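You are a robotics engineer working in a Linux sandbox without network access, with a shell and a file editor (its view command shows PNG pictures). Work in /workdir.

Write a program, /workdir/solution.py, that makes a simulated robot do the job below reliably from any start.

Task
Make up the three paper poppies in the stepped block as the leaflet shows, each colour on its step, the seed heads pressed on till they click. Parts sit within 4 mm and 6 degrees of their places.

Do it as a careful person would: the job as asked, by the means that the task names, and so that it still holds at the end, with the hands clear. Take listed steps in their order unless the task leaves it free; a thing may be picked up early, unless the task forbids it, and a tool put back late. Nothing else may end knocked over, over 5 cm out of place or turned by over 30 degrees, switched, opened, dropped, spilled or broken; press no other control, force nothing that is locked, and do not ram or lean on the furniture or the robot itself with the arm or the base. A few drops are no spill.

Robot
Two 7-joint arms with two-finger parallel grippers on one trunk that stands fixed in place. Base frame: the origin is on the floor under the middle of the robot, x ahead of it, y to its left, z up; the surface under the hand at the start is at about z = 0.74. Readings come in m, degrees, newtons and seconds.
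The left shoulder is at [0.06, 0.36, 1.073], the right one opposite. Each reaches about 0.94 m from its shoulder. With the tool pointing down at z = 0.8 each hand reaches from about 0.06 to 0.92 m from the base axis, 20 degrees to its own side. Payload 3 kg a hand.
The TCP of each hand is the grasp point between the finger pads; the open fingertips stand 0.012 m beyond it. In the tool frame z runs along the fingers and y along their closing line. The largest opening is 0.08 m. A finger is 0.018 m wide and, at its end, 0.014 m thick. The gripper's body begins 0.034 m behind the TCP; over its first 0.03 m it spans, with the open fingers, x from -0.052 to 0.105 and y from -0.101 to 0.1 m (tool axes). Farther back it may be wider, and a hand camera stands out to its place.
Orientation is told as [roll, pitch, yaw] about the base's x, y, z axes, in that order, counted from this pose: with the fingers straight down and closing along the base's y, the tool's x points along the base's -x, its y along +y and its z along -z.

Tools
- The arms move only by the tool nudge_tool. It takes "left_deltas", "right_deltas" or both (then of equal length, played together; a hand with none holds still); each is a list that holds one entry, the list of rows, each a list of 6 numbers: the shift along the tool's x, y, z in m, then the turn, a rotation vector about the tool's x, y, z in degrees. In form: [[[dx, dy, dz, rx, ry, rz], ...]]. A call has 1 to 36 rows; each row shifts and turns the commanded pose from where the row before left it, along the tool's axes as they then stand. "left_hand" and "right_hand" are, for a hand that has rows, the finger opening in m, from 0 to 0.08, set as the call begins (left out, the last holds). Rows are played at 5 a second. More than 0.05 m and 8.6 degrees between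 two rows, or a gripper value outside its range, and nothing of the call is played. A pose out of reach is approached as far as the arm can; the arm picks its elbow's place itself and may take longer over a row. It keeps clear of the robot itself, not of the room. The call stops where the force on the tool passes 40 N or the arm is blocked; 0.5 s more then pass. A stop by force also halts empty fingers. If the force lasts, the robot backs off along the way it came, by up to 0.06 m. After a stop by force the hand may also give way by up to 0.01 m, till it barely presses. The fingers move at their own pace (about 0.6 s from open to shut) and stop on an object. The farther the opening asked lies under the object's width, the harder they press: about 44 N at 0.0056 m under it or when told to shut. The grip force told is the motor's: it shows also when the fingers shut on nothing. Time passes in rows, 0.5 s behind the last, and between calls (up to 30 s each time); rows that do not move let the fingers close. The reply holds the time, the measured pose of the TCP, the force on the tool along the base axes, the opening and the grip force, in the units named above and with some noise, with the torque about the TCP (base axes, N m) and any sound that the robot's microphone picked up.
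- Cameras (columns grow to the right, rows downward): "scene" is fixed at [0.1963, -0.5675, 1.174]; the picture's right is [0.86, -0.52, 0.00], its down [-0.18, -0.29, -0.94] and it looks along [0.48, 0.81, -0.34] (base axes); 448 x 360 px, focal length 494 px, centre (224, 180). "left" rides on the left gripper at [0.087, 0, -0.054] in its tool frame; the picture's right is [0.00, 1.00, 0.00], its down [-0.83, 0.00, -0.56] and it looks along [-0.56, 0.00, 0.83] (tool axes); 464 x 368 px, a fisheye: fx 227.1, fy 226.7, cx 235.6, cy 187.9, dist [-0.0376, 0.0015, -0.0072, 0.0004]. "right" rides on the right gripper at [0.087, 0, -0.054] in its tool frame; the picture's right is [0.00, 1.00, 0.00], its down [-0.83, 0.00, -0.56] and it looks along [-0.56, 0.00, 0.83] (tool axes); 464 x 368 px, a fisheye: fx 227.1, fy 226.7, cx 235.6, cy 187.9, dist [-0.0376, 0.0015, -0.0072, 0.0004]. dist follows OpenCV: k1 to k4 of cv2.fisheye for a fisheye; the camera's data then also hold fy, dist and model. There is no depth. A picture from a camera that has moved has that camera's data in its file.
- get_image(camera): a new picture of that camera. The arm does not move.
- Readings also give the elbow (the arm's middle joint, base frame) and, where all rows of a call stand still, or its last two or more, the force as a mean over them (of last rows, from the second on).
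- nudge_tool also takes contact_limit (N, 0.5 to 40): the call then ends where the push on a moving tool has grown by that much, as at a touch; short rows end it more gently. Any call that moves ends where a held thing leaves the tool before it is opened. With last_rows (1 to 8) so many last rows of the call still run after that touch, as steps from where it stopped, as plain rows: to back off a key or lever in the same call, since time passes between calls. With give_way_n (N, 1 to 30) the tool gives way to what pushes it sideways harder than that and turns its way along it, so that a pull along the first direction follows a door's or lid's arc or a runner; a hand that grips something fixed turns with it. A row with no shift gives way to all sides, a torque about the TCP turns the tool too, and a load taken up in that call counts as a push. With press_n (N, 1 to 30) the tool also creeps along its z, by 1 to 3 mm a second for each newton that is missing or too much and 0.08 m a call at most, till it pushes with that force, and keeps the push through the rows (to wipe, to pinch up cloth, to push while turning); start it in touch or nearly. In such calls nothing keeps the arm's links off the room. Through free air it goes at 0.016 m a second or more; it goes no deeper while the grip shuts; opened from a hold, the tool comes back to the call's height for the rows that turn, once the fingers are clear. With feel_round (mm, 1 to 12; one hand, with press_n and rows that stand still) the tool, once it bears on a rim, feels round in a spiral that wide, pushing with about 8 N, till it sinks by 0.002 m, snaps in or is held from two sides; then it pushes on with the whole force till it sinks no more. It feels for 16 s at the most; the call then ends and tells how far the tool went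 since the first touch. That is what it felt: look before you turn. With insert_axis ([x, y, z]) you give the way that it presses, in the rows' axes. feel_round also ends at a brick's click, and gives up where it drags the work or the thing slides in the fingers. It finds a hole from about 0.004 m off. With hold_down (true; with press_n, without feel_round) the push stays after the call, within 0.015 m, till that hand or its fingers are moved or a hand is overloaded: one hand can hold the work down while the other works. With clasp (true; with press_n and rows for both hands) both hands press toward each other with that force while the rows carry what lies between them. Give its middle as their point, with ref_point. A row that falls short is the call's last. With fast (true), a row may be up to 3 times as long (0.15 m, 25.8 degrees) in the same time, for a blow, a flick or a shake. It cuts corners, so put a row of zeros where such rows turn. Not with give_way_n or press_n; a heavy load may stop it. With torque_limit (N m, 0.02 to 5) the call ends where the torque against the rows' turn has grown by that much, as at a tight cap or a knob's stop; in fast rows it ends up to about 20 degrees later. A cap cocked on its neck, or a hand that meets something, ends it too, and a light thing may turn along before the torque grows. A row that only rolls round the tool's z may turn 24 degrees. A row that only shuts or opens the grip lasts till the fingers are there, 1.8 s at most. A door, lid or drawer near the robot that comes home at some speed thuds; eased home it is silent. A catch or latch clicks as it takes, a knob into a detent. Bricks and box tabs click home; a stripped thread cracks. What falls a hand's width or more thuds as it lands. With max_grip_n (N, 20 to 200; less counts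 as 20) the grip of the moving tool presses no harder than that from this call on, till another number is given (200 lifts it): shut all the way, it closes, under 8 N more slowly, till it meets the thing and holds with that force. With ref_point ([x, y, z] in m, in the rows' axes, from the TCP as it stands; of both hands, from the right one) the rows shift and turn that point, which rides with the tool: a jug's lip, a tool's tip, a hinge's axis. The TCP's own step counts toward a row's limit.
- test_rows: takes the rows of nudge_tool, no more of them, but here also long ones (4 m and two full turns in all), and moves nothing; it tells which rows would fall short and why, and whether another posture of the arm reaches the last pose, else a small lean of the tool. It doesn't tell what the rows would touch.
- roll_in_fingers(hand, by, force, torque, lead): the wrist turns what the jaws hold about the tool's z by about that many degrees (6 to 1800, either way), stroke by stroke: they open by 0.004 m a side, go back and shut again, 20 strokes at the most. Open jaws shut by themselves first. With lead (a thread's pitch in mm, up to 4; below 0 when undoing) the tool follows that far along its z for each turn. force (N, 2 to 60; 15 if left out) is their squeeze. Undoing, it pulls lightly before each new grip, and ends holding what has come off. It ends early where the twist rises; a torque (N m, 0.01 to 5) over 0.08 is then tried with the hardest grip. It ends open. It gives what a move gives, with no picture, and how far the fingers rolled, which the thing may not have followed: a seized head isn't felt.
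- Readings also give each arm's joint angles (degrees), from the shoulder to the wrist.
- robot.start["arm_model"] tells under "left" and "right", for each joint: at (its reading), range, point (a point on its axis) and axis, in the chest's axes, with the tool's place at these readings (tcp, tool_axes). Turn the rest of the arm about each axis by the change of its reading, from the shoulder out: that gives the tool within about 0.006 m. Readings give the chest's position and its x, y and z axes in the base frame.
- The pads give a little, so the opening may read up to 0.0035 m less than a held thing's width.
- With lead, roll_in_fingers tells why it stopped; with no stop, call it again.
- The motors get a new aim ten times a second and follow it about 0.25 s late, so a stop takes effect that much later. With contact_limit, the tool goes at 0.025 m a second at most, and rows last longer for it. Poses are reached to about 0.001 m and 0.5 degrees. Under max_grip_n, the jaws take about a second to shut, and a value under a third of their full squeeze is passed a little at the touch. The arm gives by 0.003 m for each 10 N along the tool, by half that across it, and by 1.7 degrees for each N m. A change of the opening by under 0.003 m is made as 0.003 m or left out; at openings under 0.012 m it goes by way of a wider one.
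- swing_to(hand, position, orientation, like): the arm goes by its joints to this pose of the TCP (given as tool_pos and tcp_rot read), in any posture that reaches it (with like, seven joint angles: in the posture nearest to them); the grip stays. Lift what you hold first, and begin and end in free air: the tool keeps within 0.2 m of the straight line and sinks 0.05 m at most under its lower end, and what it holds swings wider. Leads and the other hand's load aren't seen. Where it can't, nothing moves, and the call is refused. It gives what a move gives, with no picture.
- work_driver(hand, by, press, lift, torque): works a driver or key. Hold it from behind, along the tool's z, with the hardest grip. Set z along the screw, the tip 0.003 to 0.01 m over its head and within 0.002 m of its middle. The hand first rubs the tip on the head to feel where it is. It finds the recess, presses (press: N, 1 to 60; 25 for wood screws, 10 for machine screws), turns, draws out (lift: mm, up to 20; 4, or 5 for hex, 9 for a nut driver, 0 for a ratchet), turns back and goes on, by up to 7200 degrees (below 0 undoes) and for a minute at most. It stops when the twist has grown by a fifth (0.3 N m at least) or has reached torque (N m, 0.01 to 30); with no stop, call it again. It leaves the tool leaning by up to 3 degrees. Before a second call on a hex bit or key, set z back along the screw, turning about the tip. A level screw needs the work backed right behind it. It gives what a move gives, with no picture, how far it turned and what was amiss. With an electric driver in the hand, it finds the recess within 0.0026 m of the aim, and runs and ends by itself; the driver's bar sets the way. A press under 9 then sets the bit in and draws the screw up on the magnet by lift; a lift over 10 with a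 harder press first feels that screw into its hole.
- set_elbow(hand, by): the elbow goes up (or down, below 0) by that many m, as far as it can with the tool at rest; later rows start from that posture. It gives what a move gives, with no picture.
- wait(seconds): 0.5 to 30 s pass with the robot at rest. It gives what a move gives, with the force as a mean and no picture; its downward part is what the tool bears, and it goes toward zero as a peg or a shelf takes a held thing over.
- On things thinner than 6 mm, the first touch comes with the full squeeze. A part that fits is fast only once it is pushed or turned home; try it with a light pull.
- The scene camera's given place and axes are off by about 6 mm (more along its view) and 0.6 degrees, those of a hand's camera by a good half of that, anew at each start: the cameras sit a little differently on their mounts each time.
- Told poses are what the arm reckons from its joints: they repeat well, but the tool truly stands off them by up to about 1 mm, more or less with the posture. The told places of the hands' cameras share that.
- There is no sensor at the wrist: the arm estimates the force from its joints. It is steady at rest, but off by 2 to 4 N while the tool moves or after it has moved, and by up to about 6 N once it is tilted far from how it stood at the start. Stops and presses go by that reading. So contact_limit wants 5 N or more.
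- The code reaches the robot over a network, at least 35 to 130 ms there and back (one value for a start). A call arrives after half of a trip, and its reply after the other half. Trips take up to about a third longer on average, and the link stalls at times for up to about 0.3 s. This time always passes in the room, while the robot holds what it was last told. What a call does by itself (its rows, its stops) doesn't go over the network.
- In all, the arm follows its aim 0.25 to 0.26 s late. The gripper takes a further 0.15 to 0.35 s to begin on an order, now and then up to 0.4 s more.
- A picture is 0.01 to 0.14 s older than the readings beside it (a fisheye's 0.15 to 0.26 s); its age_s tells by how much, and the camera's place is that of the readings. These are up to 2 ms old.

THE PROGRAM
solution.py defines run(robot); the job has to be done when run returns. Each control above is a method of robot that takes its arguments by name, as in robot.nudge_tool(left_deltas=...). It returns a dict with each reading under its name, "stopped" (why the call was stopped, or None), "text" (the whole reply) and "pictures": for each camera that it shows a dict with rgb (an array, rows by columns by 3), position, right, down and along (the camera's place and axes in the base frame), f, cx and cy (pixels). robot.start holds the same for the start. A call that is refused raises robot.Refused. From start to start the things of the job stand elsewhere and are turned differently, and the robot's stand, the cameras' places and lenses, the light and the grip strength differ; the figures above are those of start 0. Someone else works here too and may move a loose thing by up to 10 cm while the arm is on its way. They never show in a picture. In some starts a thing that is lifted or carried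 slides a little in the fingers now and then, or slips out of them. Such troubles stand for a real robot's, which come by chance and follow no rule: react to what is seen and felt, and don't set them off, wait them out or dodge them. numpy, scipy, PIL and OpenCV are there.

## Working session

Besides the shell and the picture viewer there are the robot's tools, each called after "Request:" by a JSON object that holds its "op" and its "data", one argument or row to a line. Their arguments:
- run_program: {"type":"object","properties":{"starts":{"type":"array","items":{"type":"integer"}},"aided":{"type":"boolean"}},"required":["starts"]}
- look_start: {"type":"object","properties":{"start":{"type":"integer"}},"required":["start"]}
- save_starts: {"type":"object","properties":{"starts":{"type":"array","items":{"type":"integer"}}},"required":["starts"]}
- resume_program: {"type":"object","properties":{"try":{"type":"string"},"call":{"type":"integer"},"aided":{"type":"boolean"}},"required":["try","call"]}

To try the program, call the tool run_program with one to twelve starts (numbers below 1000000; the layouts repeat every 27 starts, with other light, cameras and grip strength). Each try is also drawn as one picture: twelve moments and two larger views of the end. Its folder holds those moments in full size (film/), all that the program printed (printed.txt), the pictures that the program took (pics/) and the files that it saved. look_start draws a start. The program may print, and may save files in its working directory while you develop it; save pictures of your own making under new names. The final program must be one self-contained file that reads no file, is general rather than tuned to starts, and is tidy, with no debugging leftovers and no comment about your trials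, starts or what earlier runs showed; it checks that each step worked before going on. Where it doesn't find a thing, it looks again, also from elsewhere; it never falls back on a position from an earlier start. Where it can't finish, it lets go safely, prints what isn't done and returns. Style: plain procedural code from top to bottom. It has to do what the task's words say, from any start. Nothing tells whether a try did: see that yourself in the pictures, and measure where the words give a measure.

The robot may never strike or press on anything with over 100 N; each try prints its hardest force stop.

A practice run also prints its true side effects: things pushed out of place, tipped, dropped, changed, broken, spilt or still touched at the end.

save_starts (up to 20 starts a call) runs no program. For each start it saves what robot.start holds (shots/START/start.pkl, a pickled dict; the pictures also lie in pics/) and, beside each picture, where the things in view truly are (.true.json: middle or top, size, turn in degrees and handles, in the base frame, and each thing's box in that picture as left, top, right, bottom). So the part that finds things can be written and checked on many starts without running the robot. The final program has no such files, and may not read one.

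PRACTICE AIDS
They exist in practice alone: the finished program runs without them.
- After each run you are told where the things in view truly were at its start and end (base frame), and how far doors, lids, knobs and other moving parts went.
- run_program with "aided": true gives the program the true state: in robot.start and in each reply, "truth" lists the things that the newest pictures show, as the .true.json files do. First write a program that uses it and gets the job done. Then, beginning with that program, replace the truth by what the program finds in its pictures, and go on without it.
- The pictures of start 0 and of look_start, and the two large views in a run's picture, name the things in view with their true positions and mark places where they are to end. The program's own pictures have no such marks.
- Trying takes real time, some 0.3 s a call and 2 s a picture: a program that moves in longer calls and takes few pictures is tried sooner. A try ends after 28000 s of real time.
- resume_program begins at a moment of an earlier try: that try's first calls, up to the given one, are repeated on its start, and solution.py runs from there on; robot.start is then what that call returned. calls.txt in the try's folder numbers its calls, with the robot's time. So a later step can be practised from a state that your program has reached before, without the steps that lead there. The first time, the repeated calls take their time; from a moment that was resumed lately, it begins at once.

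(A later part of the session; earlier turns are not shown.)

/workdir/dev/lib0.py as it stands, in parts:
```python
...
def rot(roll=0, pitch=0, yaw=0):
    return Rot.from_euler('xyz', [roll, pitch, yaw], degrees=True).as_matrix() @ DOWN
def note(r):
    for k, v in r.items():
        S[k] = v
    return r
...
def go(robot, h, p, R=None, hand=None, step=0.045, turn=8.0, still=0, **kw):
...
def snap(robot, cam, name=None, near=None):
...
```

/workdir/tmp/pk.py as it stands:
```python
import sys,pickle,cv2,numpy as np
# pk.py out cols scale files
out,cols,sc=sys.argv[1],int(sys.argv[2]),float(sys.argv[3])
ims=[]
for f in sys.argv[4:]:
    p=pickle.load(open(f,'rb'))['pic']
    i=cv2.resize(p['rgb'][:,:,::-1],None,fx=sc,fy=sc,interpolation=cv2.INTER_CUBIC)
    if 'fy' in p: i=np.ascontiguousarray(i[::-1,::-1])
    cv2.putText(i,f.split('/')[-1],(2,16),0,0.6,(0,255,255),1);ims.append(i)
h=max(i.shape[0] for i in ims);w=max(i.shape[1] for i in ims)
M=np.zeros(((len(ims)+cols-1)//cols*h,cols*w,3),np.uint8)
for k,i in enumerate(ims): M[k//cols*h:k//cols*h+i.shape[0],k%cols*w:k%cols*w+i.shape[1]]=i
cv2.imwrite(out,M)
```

View /workdir/tmp/z.png

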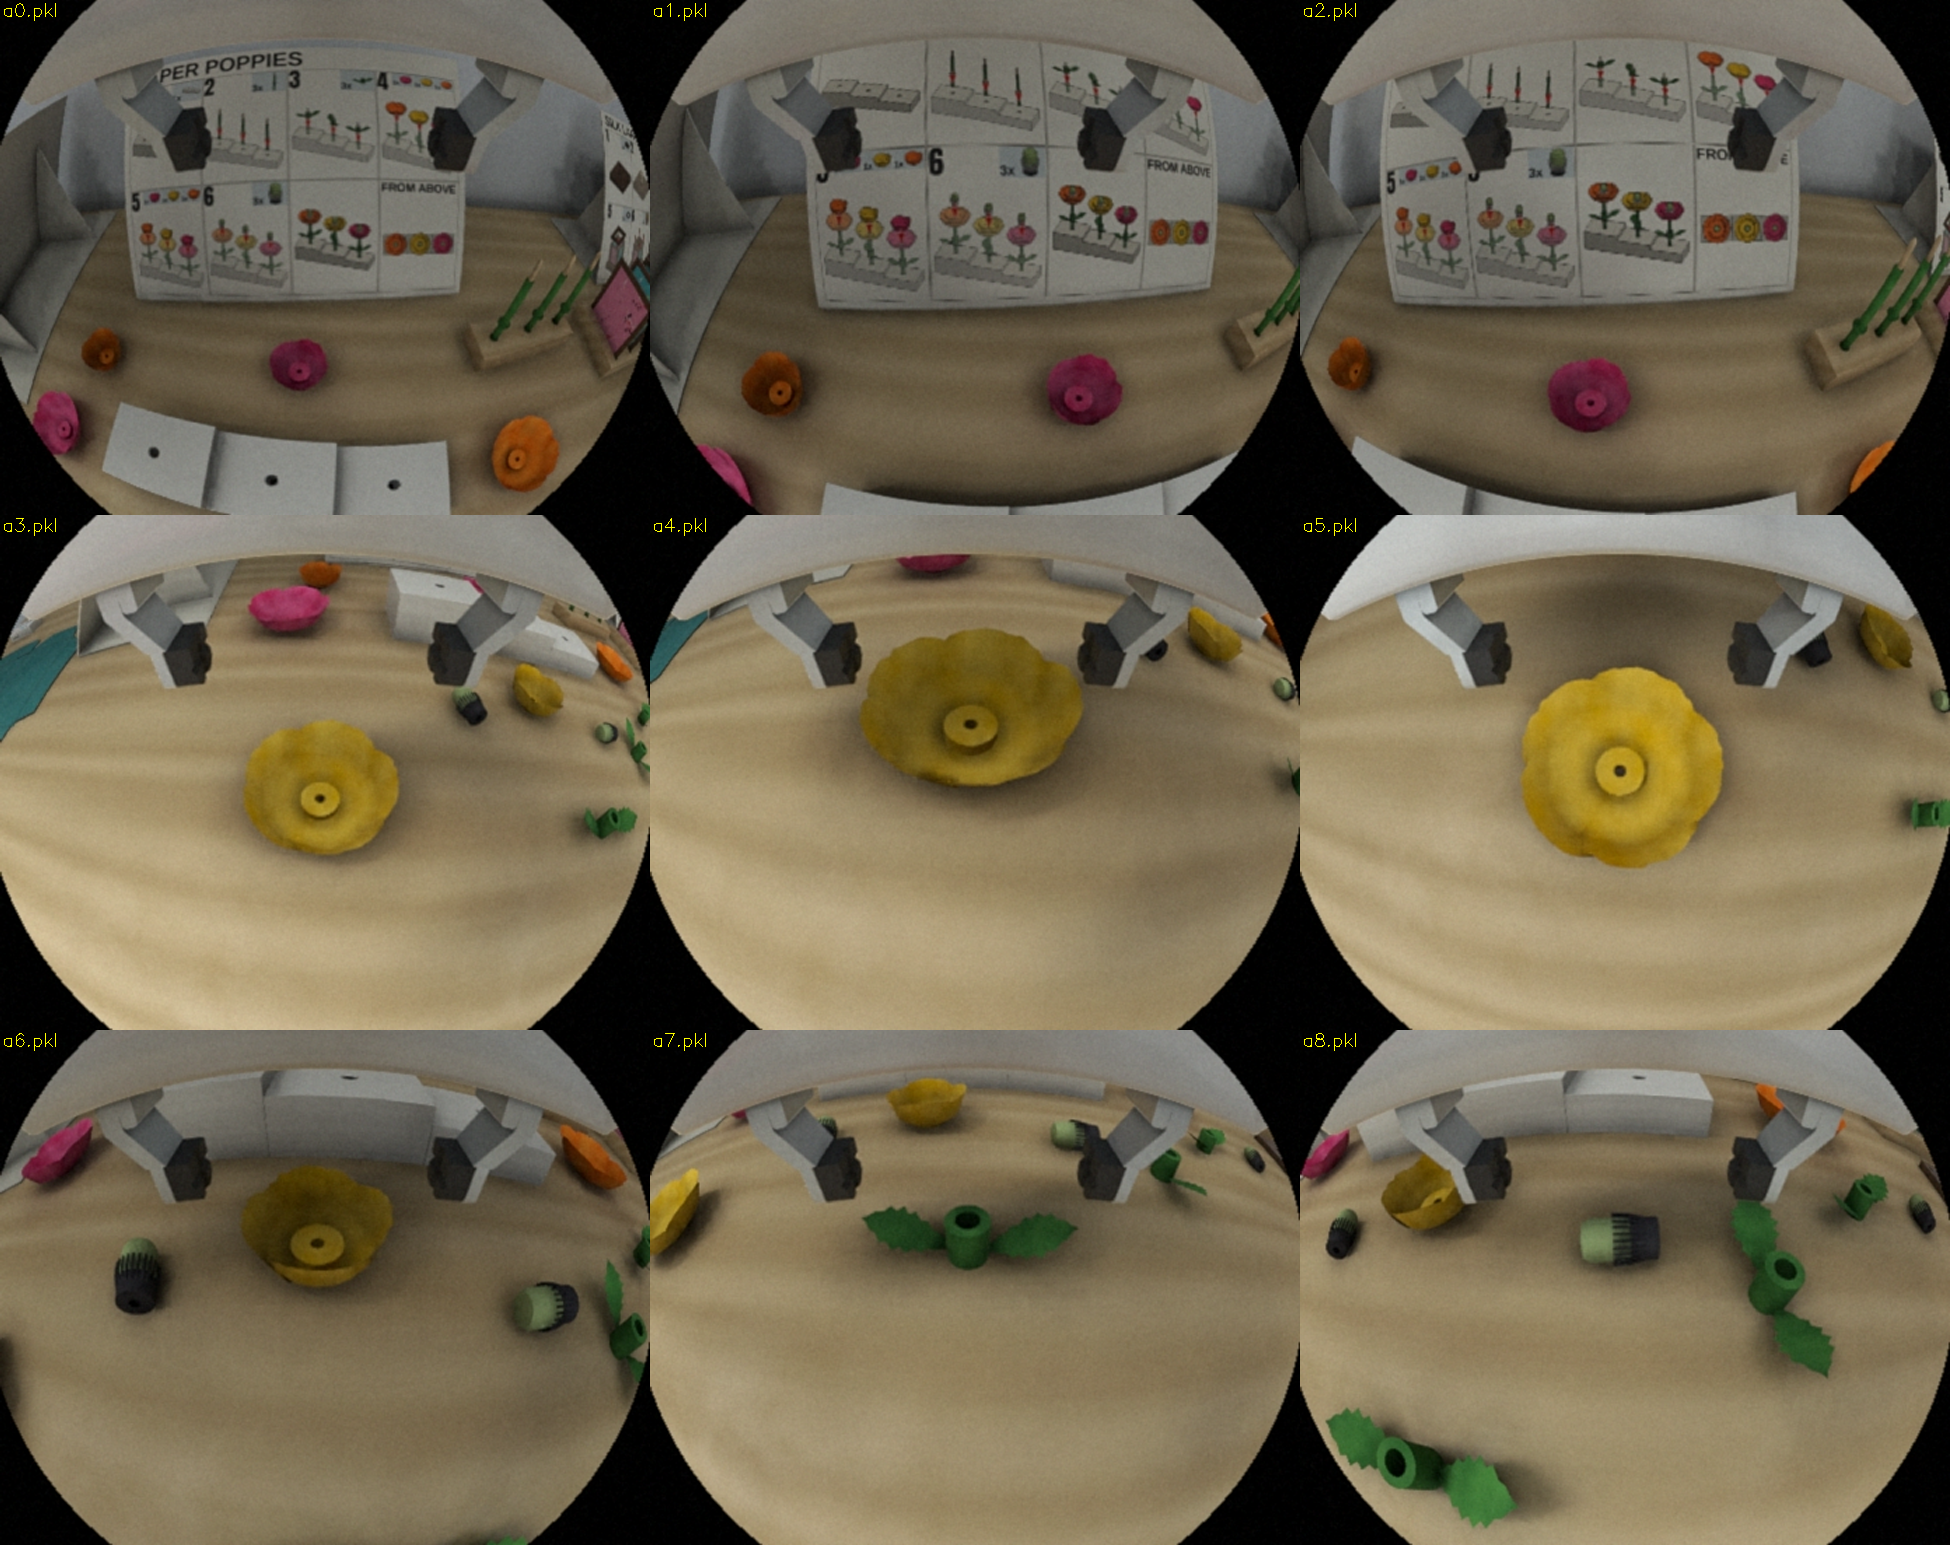

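View /workdir/tmp/lay.png

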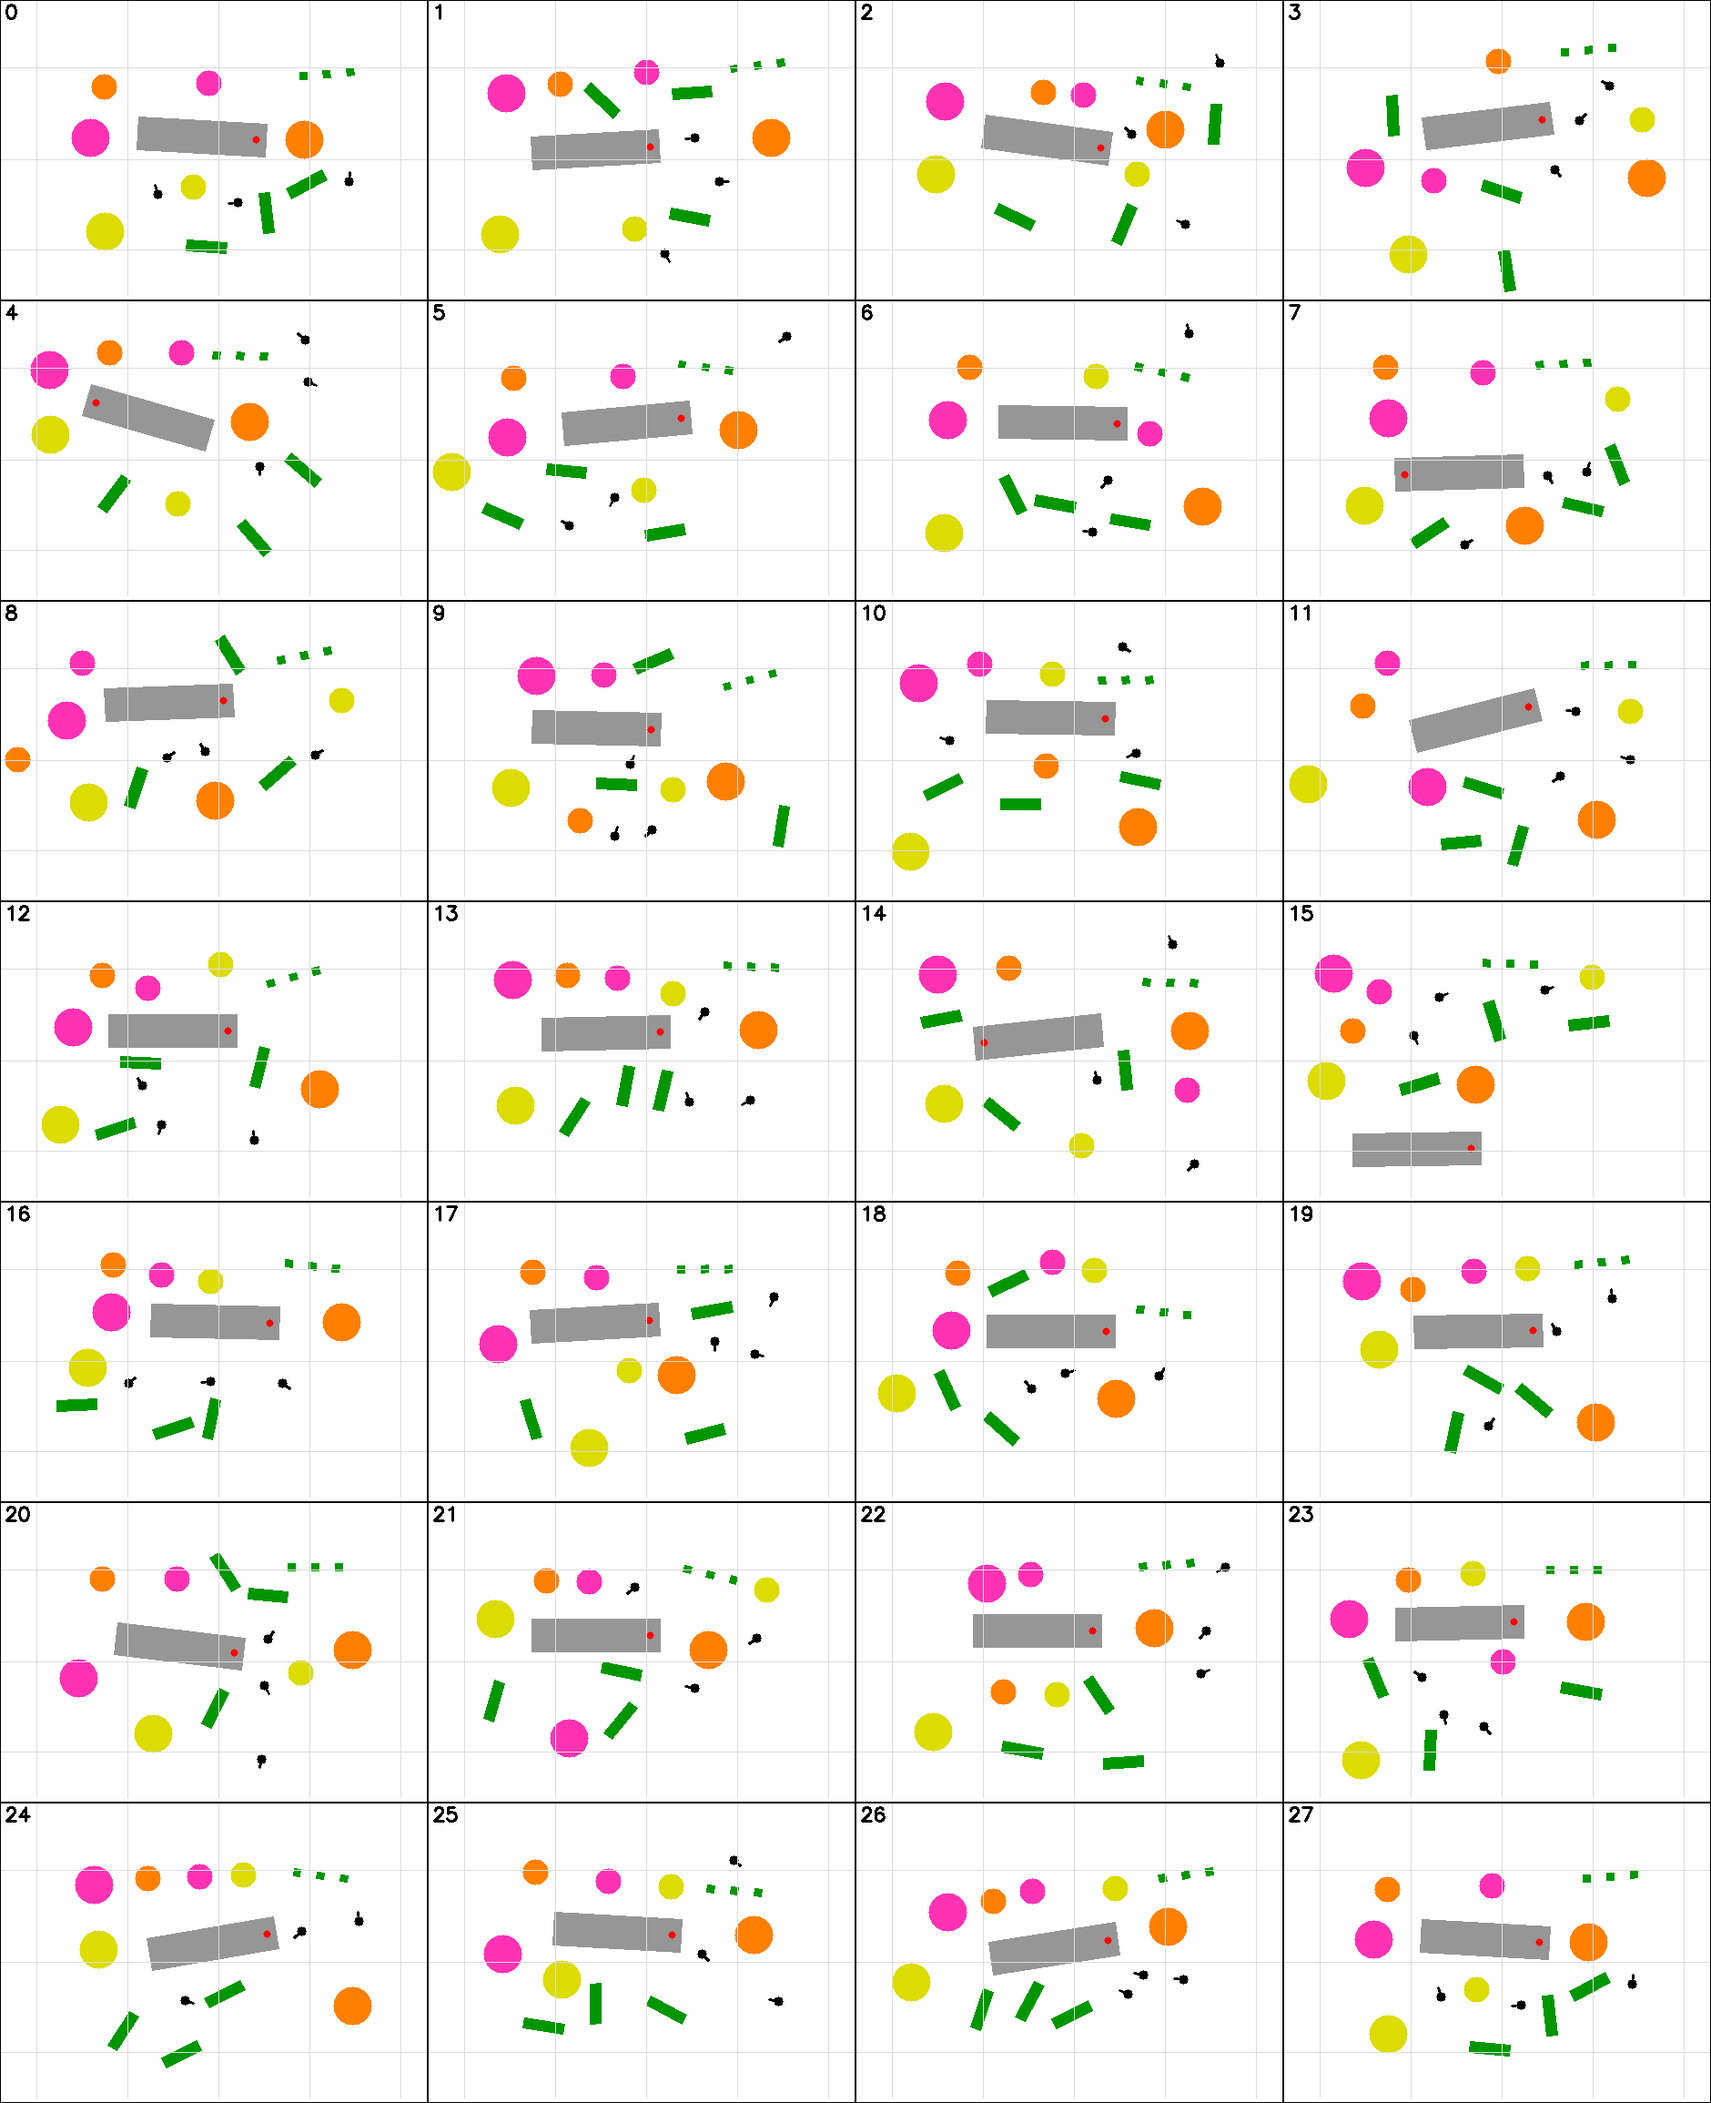

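```bash
cd /workdir
cat > dev/e7.py <<'E'
def run(robot):
    note(robot.start)
    import builtins
    pr=builtins.print
    builtins.print=lambda *a,**k:None
    k=0
    for h,pts in (('left',[(0.42,0.3),(0.42,0.55),(0.74,0.55),(0.77,0.3),(0.74,0.08),(0.42,0.08),(0.35,0.45)]),('right',[(0.42,-0.15),(0.76,-0.15),(0.6,0.0),(0.35,-0.4)])):
        for q in pts[:-1]:
            go(robot,h,[*q,1.05],rot(),still=1)
            snap(robot,h,'s%d'%k); k+=1
        go(robot,h,[*pts[-1],1.05],rot())
    builtins.print=pr
E
cat dev/lib0.py dev/e7.py > solution.py
```

```text
(no output)
```

Request:
{"op": "run_program", "data": {
  "starts": [2,4,5,15],
  "aided": true
}}

```text
start 2: the program ran to its end; ended at 27 s after 20 calls; force stops 0; side effects: none; picture: runs/013_start2/film.png
truly, at the start (base frame, m): stepped block middle [0.642, 0.259, 0.767], turned -98.0 degrees; poppy stem middle [0.772, 0.055, 0.814], turned -97.0 degrees; leaf collar middle [0.473, 0.33, 0.751], turned 64.0 degrees; large orange petal cup middle [0.664, -0.001, 0.754], turned -1.0 degrees; small orange petal cup middle [0.747, 0.267, 0.753], turned 95.0 degrees; poppy stem middle [0.766, 0.003, 0.814], turned -97.0 degrees; leaf collar middle [0.457, 0.089, 0.751], turned -24.0 degrees; large yellow petal cup middle [0.568, 0.503, 0.754], turned 25.0 degrees; small yellow petal cup middle [0.567, 0.061, 0.753], turned 162.0 degrees; poppy stem middle [0.759, -0.048, 0.814], turned -97.0 degrees; leaf collar middle [0.677, -0.11, 0.751], turned -3.0 degrees; large pink petal cup middle [0.727, 0.484, 0.754], turned -142.0 degrees; small pink petal cup middle [0.741, 0.179, 0.753], turned -93.0 degrees; seed head middle [0.81, -0.121, 0.749], turned 21.0 degrees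; seed head middle [0.457, -0.045, 0.749], turned 69.0 degrees; seed head middle [0.654, 0.073, 0.749], turned 44.0 degrees
truly, at the end (base frame, m): stepped block middle [0.642, 0.259, 0.767], turned -98.0 degrees; poppy stem middle [0.772, 0.055, 0.814], turned -97.0 degrees; leaf collar middle [0.473, 0.33, 0.751], turned 64.0 degrees; large orange petal cup middle [0.664, -0.001, 0.754], turned -1.0 degrees; small orange petal cup middle [0.747, 0.267, 0.753], turned 95.0 degrees; poppy stem middle [0.766, 0.003, 0.814], turned -97.0 degrees; leaf collar middle [0.457, 0.089, 0.751], turned -24.0 degrees; large yellow petal cup middle [0.568, 0.503, 0.754], turned 25.0 degrees; small yellow petal cup middle [0.567, 0.061, 0.753], turned 162.0 degrees; poppy stem middle [0.759, -0.048, 0.814], turned -97.0 degrees; leaf collar middle [0.677, -0.11, 0.751], turned -3.0 degrees; large pink petal cup middle [0.727, 0.484, 0.754], turned -142.0 degrees; small pink petal cup middle [0.741, 0.179, 0.753], turned -93.0 degrees; seed head middle [0.81, -0.121, 0.749], turned 21.0 degrees; seed head middle [0.457, -0.045, 0.749], turned 69.0 degrees; seed head middle [0.654, 0.073, 0.749], turned 44.0 degrees

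start 4: the program ran to its end; ended at 22 s after 20 calls; force stops 1, the hardest at 40 N; side effects: none; picture: runs/013_start4/film.png
truly, at the start (base frame, m): stepped block middle [0.692, 0.354, 0.767], turned 74.0 degrees; poppy stem middle [0.829, 0.204, 0.814], turned -91.0 degrees; leaf collar middle [0.525, 0.429, 0.751], turned -37.0 degrees; large orange petal cup middle [0.682, 0.131, 0.754], turned -102.0 degrees; small orange petal cup middle [0.834, 0.44, 0.753], turned -56.0 degrees; poppy stem middle [0.828, 0.152, 0.814], turned -91.0 degrees; leaf collar middle [0.428, 0.121, 0.751], turned 40.0 degrees; large yellow petal cup middle [0.654, 0.569, 0.754], turned -9.0 degrees; small yellow petal cup middle [0.502, 0.29, 0.753], turned 30.0 degrees; poppy stem middle [0.827, 0.1, 0.814], turned -91.0 degrees; leaf collar middle [0.577, 0.014, 0.751], turned 50.0 degrees; large pink petal cup middle [0.796, 0.572, 0.754], turned 129.0 degrees; small pink petal cup middle [0.835, 0.282, 0.753], turned -145.0 degrees; seed head middle [0.586, 0.11, 0.749], turned -177.0 degrees; seed head middle [0.863, 0.009, 0.749], turned 49.0 degrees; seed head middle [0.77, 0.004, 0.749], turned -109.0 degrees
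truly, at the end (base frame, m): stepped block middle [0.692, 0.354, 0.767], turned 74.0 degrees; poppy stem middle [0.829, 0.204, 0.814], turned -91.0 degrees; leaf collar middle [0.525, 0.429, 0.751], turned -37.0 degrees; large orange petal cup middle [0.682, 0.131, 0.754], turned -102.0 degrees; small orange petal cup middle [0.834, 0.44, 0.753], turned -56.0 degrees; poppy stem middle [0.828, 0.152, 0.814], turned -91.0 degrees; leaf collar middle [0.428, 0.121, 0.751], turned 40.0 degrees; large yellow petal cup middle [0.654, 0.569, 0.754], turned -9.0 degrees; small yellow petal cup middle [0.502, 0.29, 0.753], turned 30.0 degrees; poppy stem middle [0.827, 0.1, 0.814], turned -91.0 degrees; leaf collar middle [0.577, 0.014, 0.751], turned 50.0 degrees; large pink petal cup middle [0.796, 0.572, 0.754], turned 129.0 degrees; small pink petal cup middle [0.835, 0.282, 0.753], turned -145.0 degrees; seed head middle [0.586, 0.11, 0.749], turned -177.0 degrees; seed head middle [0.863, 0.009, 0.749], turned 49.0 degrees; seed head middle [0.77, 0.004, 0.749], turned -109.0 degrees

start 5: the program ran to its end; ended at 23 s after 20 calls; force stops 2, the hardest at 40 N; side effects: none; picture: runs/013_start5/film.png
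truly, at the start (base frame, m): stepped block middle [0.68, 0.242, 0.767], turned -85.0 degrees; poppy stem middle [0.809, 0.121, 0.814], turned -97.0 degrees; leaf collar middle [0.575, 0.375, 0.751], turned -95.0 degrees; large orange petal cup middle [0.664, -0.002, 0.754], turned -168.0 degrees; small orange petal cup middle [0.779, 0.492, 0.753], turned -52.0 degrees; poppy stem middle [0.803, 0.069, 0.814], turned -97.0 degrees; leaf collar middle [0.476, 0.515, 0.751], turned 66.0 degrees; large yellow petal cup middle [0.573, 0.628, 0.754], turned -169.0 degrees; small yellow petal cup middle [0.533, 0.206, 0.753], turned 174.0 degrees; poppy stem middle [0.796, 0.018, 0.814], turned -97.0 degrees; leaf collar middle [0.44, 0.158, 0.751], turned 99.0 degrees; large pink petal cup middle [0.648, 0.505, 0.754], turned -17.0 degrees; small pink petal cup middle [0.783, 0.251, 0.753], turned 32.0 degrees; seed head middle [0.516, 0.27, 0.749], turned 151.0 degrees; seed head middle [0.455, 0.369, 0.749], turned 58.0 degrees; seed head middle [0.87, -0.109, 0.749], turned 125.0 degrees
truly, at the end (base frame, m): stepped block middle [0.68, 0.242, 0.767], turned -85.0 degrees; poppy stem middle [0.809, 0.121, 0.814], turned -97.0 degrees; leaf collar middle [0.575, 0.375, 0.751], turned -95.0 degrees; large orange petal cup middle [0.664, -0.002, 0.754], turned -168.0 degrees; small orange petal cup middle [0.779, 0.492, 0.753], turned -52.0 degrees; poppy stem middle [0.803, 0.069, 0.814], turned -97.0 degrees; leaf collar middle [0.476, 0.515, 0.751], turned 66.0 degrees; large yellow petal cup middle [0.573, 0.628, 0.754], turned -169.0 degrees; small yellow petal cup middle [0.533, 0.206, 0.753], turned 174.0 degrees; poppy stem middle [0.796, 0.018, 0.814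], turned -97.0 degrees; leaf collar middle [0.44, 0.158, 0.751], turned 99.0 degrees; large pink petal cup middle [0.648, 0.505, 0.754], turned -17.0 degrees; small pink petal cup middle [0.783, 0.251, 0.753], turned 32.0 degrees; seed head middle [0.516, 0.27, 0.749], turned 151.0 degrees; seed head middle [0.455, 0.369, 0.749], turned 58.0 degrees; seed head middle [0.87, -0.109, 0.749], turned 125.0 degrees

start 15: the program ran to its end; ended at 25 s after 20 calls; force stops 0; side effects: none; picture: runs/013_start15/film.png
truly, at the start (base frame, m): stepped block middle [0.405, 0.386, 0.767], turned -89.0 degrees; poppy stem middle [0.814, 0.233, 0.814], turned -91.0 degrees; leaf collar middle [0.548, 0.38, 0.751], turned -73.0 degrees; large orange petal cup middle [0.546, 0.257, 0.754], turned 27.0 degrees; small orange petal cup middle [0.665, 0.527, 0.753], turned 117.0 degrees; poppy stem middle [0.813, 0.181, 0.814], turned -91.0 degrees; leaf collar middle [0.687, 0.216, 0.751], turned 17.0 degrees; large yellow petal cup middle [0.555, 0.585, 0.754], turned -8.0 degrees; small yellow petal cup middle [0.782, 0.002, 0.753], turned 11.0 degrees; poppy stem middle [0.811, 0.129, 0.814], turned -91.0 degrees; leaf collar middle [0.682, 0.008, 0.751], turned -84.0 degrees; large pink petal cup middle [0.79, 0.569, 0.754], turned 2.0 degrees; small pink petal cup middle [0.751, 0.469, 0.753], turned -7.0 degrees; seed head middle [0.754, 0.105, 0.749], turned -71.0 degrees; seed head middle [0.739, 0.338, 0.749], turned -68.0 degrees; seed head middle [0.654, 0.394, 0.749], turned -153.0 degrees
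truly, at the end (base frame, m): stepped block middle [0.405, 0.386, 0.767], turned -89.0 degrees; poppy stem middle [0.814, 0.233, 0.814], turned -91.0 degrees; leaf collar middle [0.548, 0.38, 0.751], turned -73.0 degrees; large orange petal cup middle [0.546, 0.257, 0.754], turned 27.0 degrees; small orange petal cup middle [0.665, 0.527, 0.753], turned 117.0 degrees; poppy stem middle [0.813, 0.181, 0.814], turned -91.0 degrees; leaf collar middle [0.687, 0.216, 0.751], turned 17.0 degrees; large yellow petal cup middle [0.555, 0.585, 0.754], turned -8.0 degrees; small yellow petal cup middle [0.782, 0.002, 0.753], turned 11.0 degrees; poppy stem middle [0.811, 0.129, 0.814], turned -91.0 degrees; leaf collar middle [0.682, 0.008, 0.751], turned -84.0 degrees; large pink petal cup middle [0.79, 0.569, 0.754], turned 2.0 degrees; small pink petal cup middle [0.751, 0.469, 0.753], turned -7.0 degrees; seed head middle [0.754, 0.105, 0.749], turned -71.0 degrees; seed head middle [0.739, 0.338, 0.749], turned -68.0 degrees; seed head middle [0.654, 0.394, 0.749], turned -153.0 degrees
```

```bash
ls /workdir/runs
```

```text
002_start1
004_start0
005_start0
006_start0
007_start0
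008_start0
009_start27
010_start0
011_start0
012_start0
013_start15
013_start2
013_start4
013_start5
```

```bash
cd /workdir && cat runs/013_start4/calls.txt | cut -c1-220; cat runs/013_start5/calls.txt | cut -c1-220; python3 tmp/pk.py tmp/z.png 3 1.3 runs/013_start5/s[0-8].pkl
```

```text
1 1.3 s nudge_tool
2 1.4 s get_image
3 3.3 s nudge_tool
4 3.3 s get_image
5 5.7 s nudge_tool
6 5.7 s get_image
7 7.8 s nudge_tool
8 7.8 s get_image
9 9.7 s nudge_tool
10 9.8 s get_image
11 12.1 s nudge_tool
12 12.2 s get_image
13 13.1 s nudge_tool
14 14.5 s nudge_tool
15 14.5 s get_image
16 16.8 s nudge_tool
17 16.9 s get_image
18 18.8 s nudge_tool
19 18.8 s get_image
20 22.3 s nudge_tool
1 1.2 s nudge_tool
2 1.2 s get_image
3 3.2 s nudge_tool
4 3.3 s get_image
5 5.8 s nudge_tool
6 5.9 s get_image
7 7.9 s nudge_tool
8 8.0 s get_image
9 9.9 s nudge_tool
10 10.0 s get_image
11 12.0 s nudge_tool
12 12.1 s get_image
13 13.2 s nudge_tool
14 14.6 s nudge_tool
15 14.7 s get_image
16 17.2 s nudge_tool
17 17.3 s get_image
18 19.2 s nudge_tool
19 19.3 s get_image
20 22.8 s nudge_tool
```

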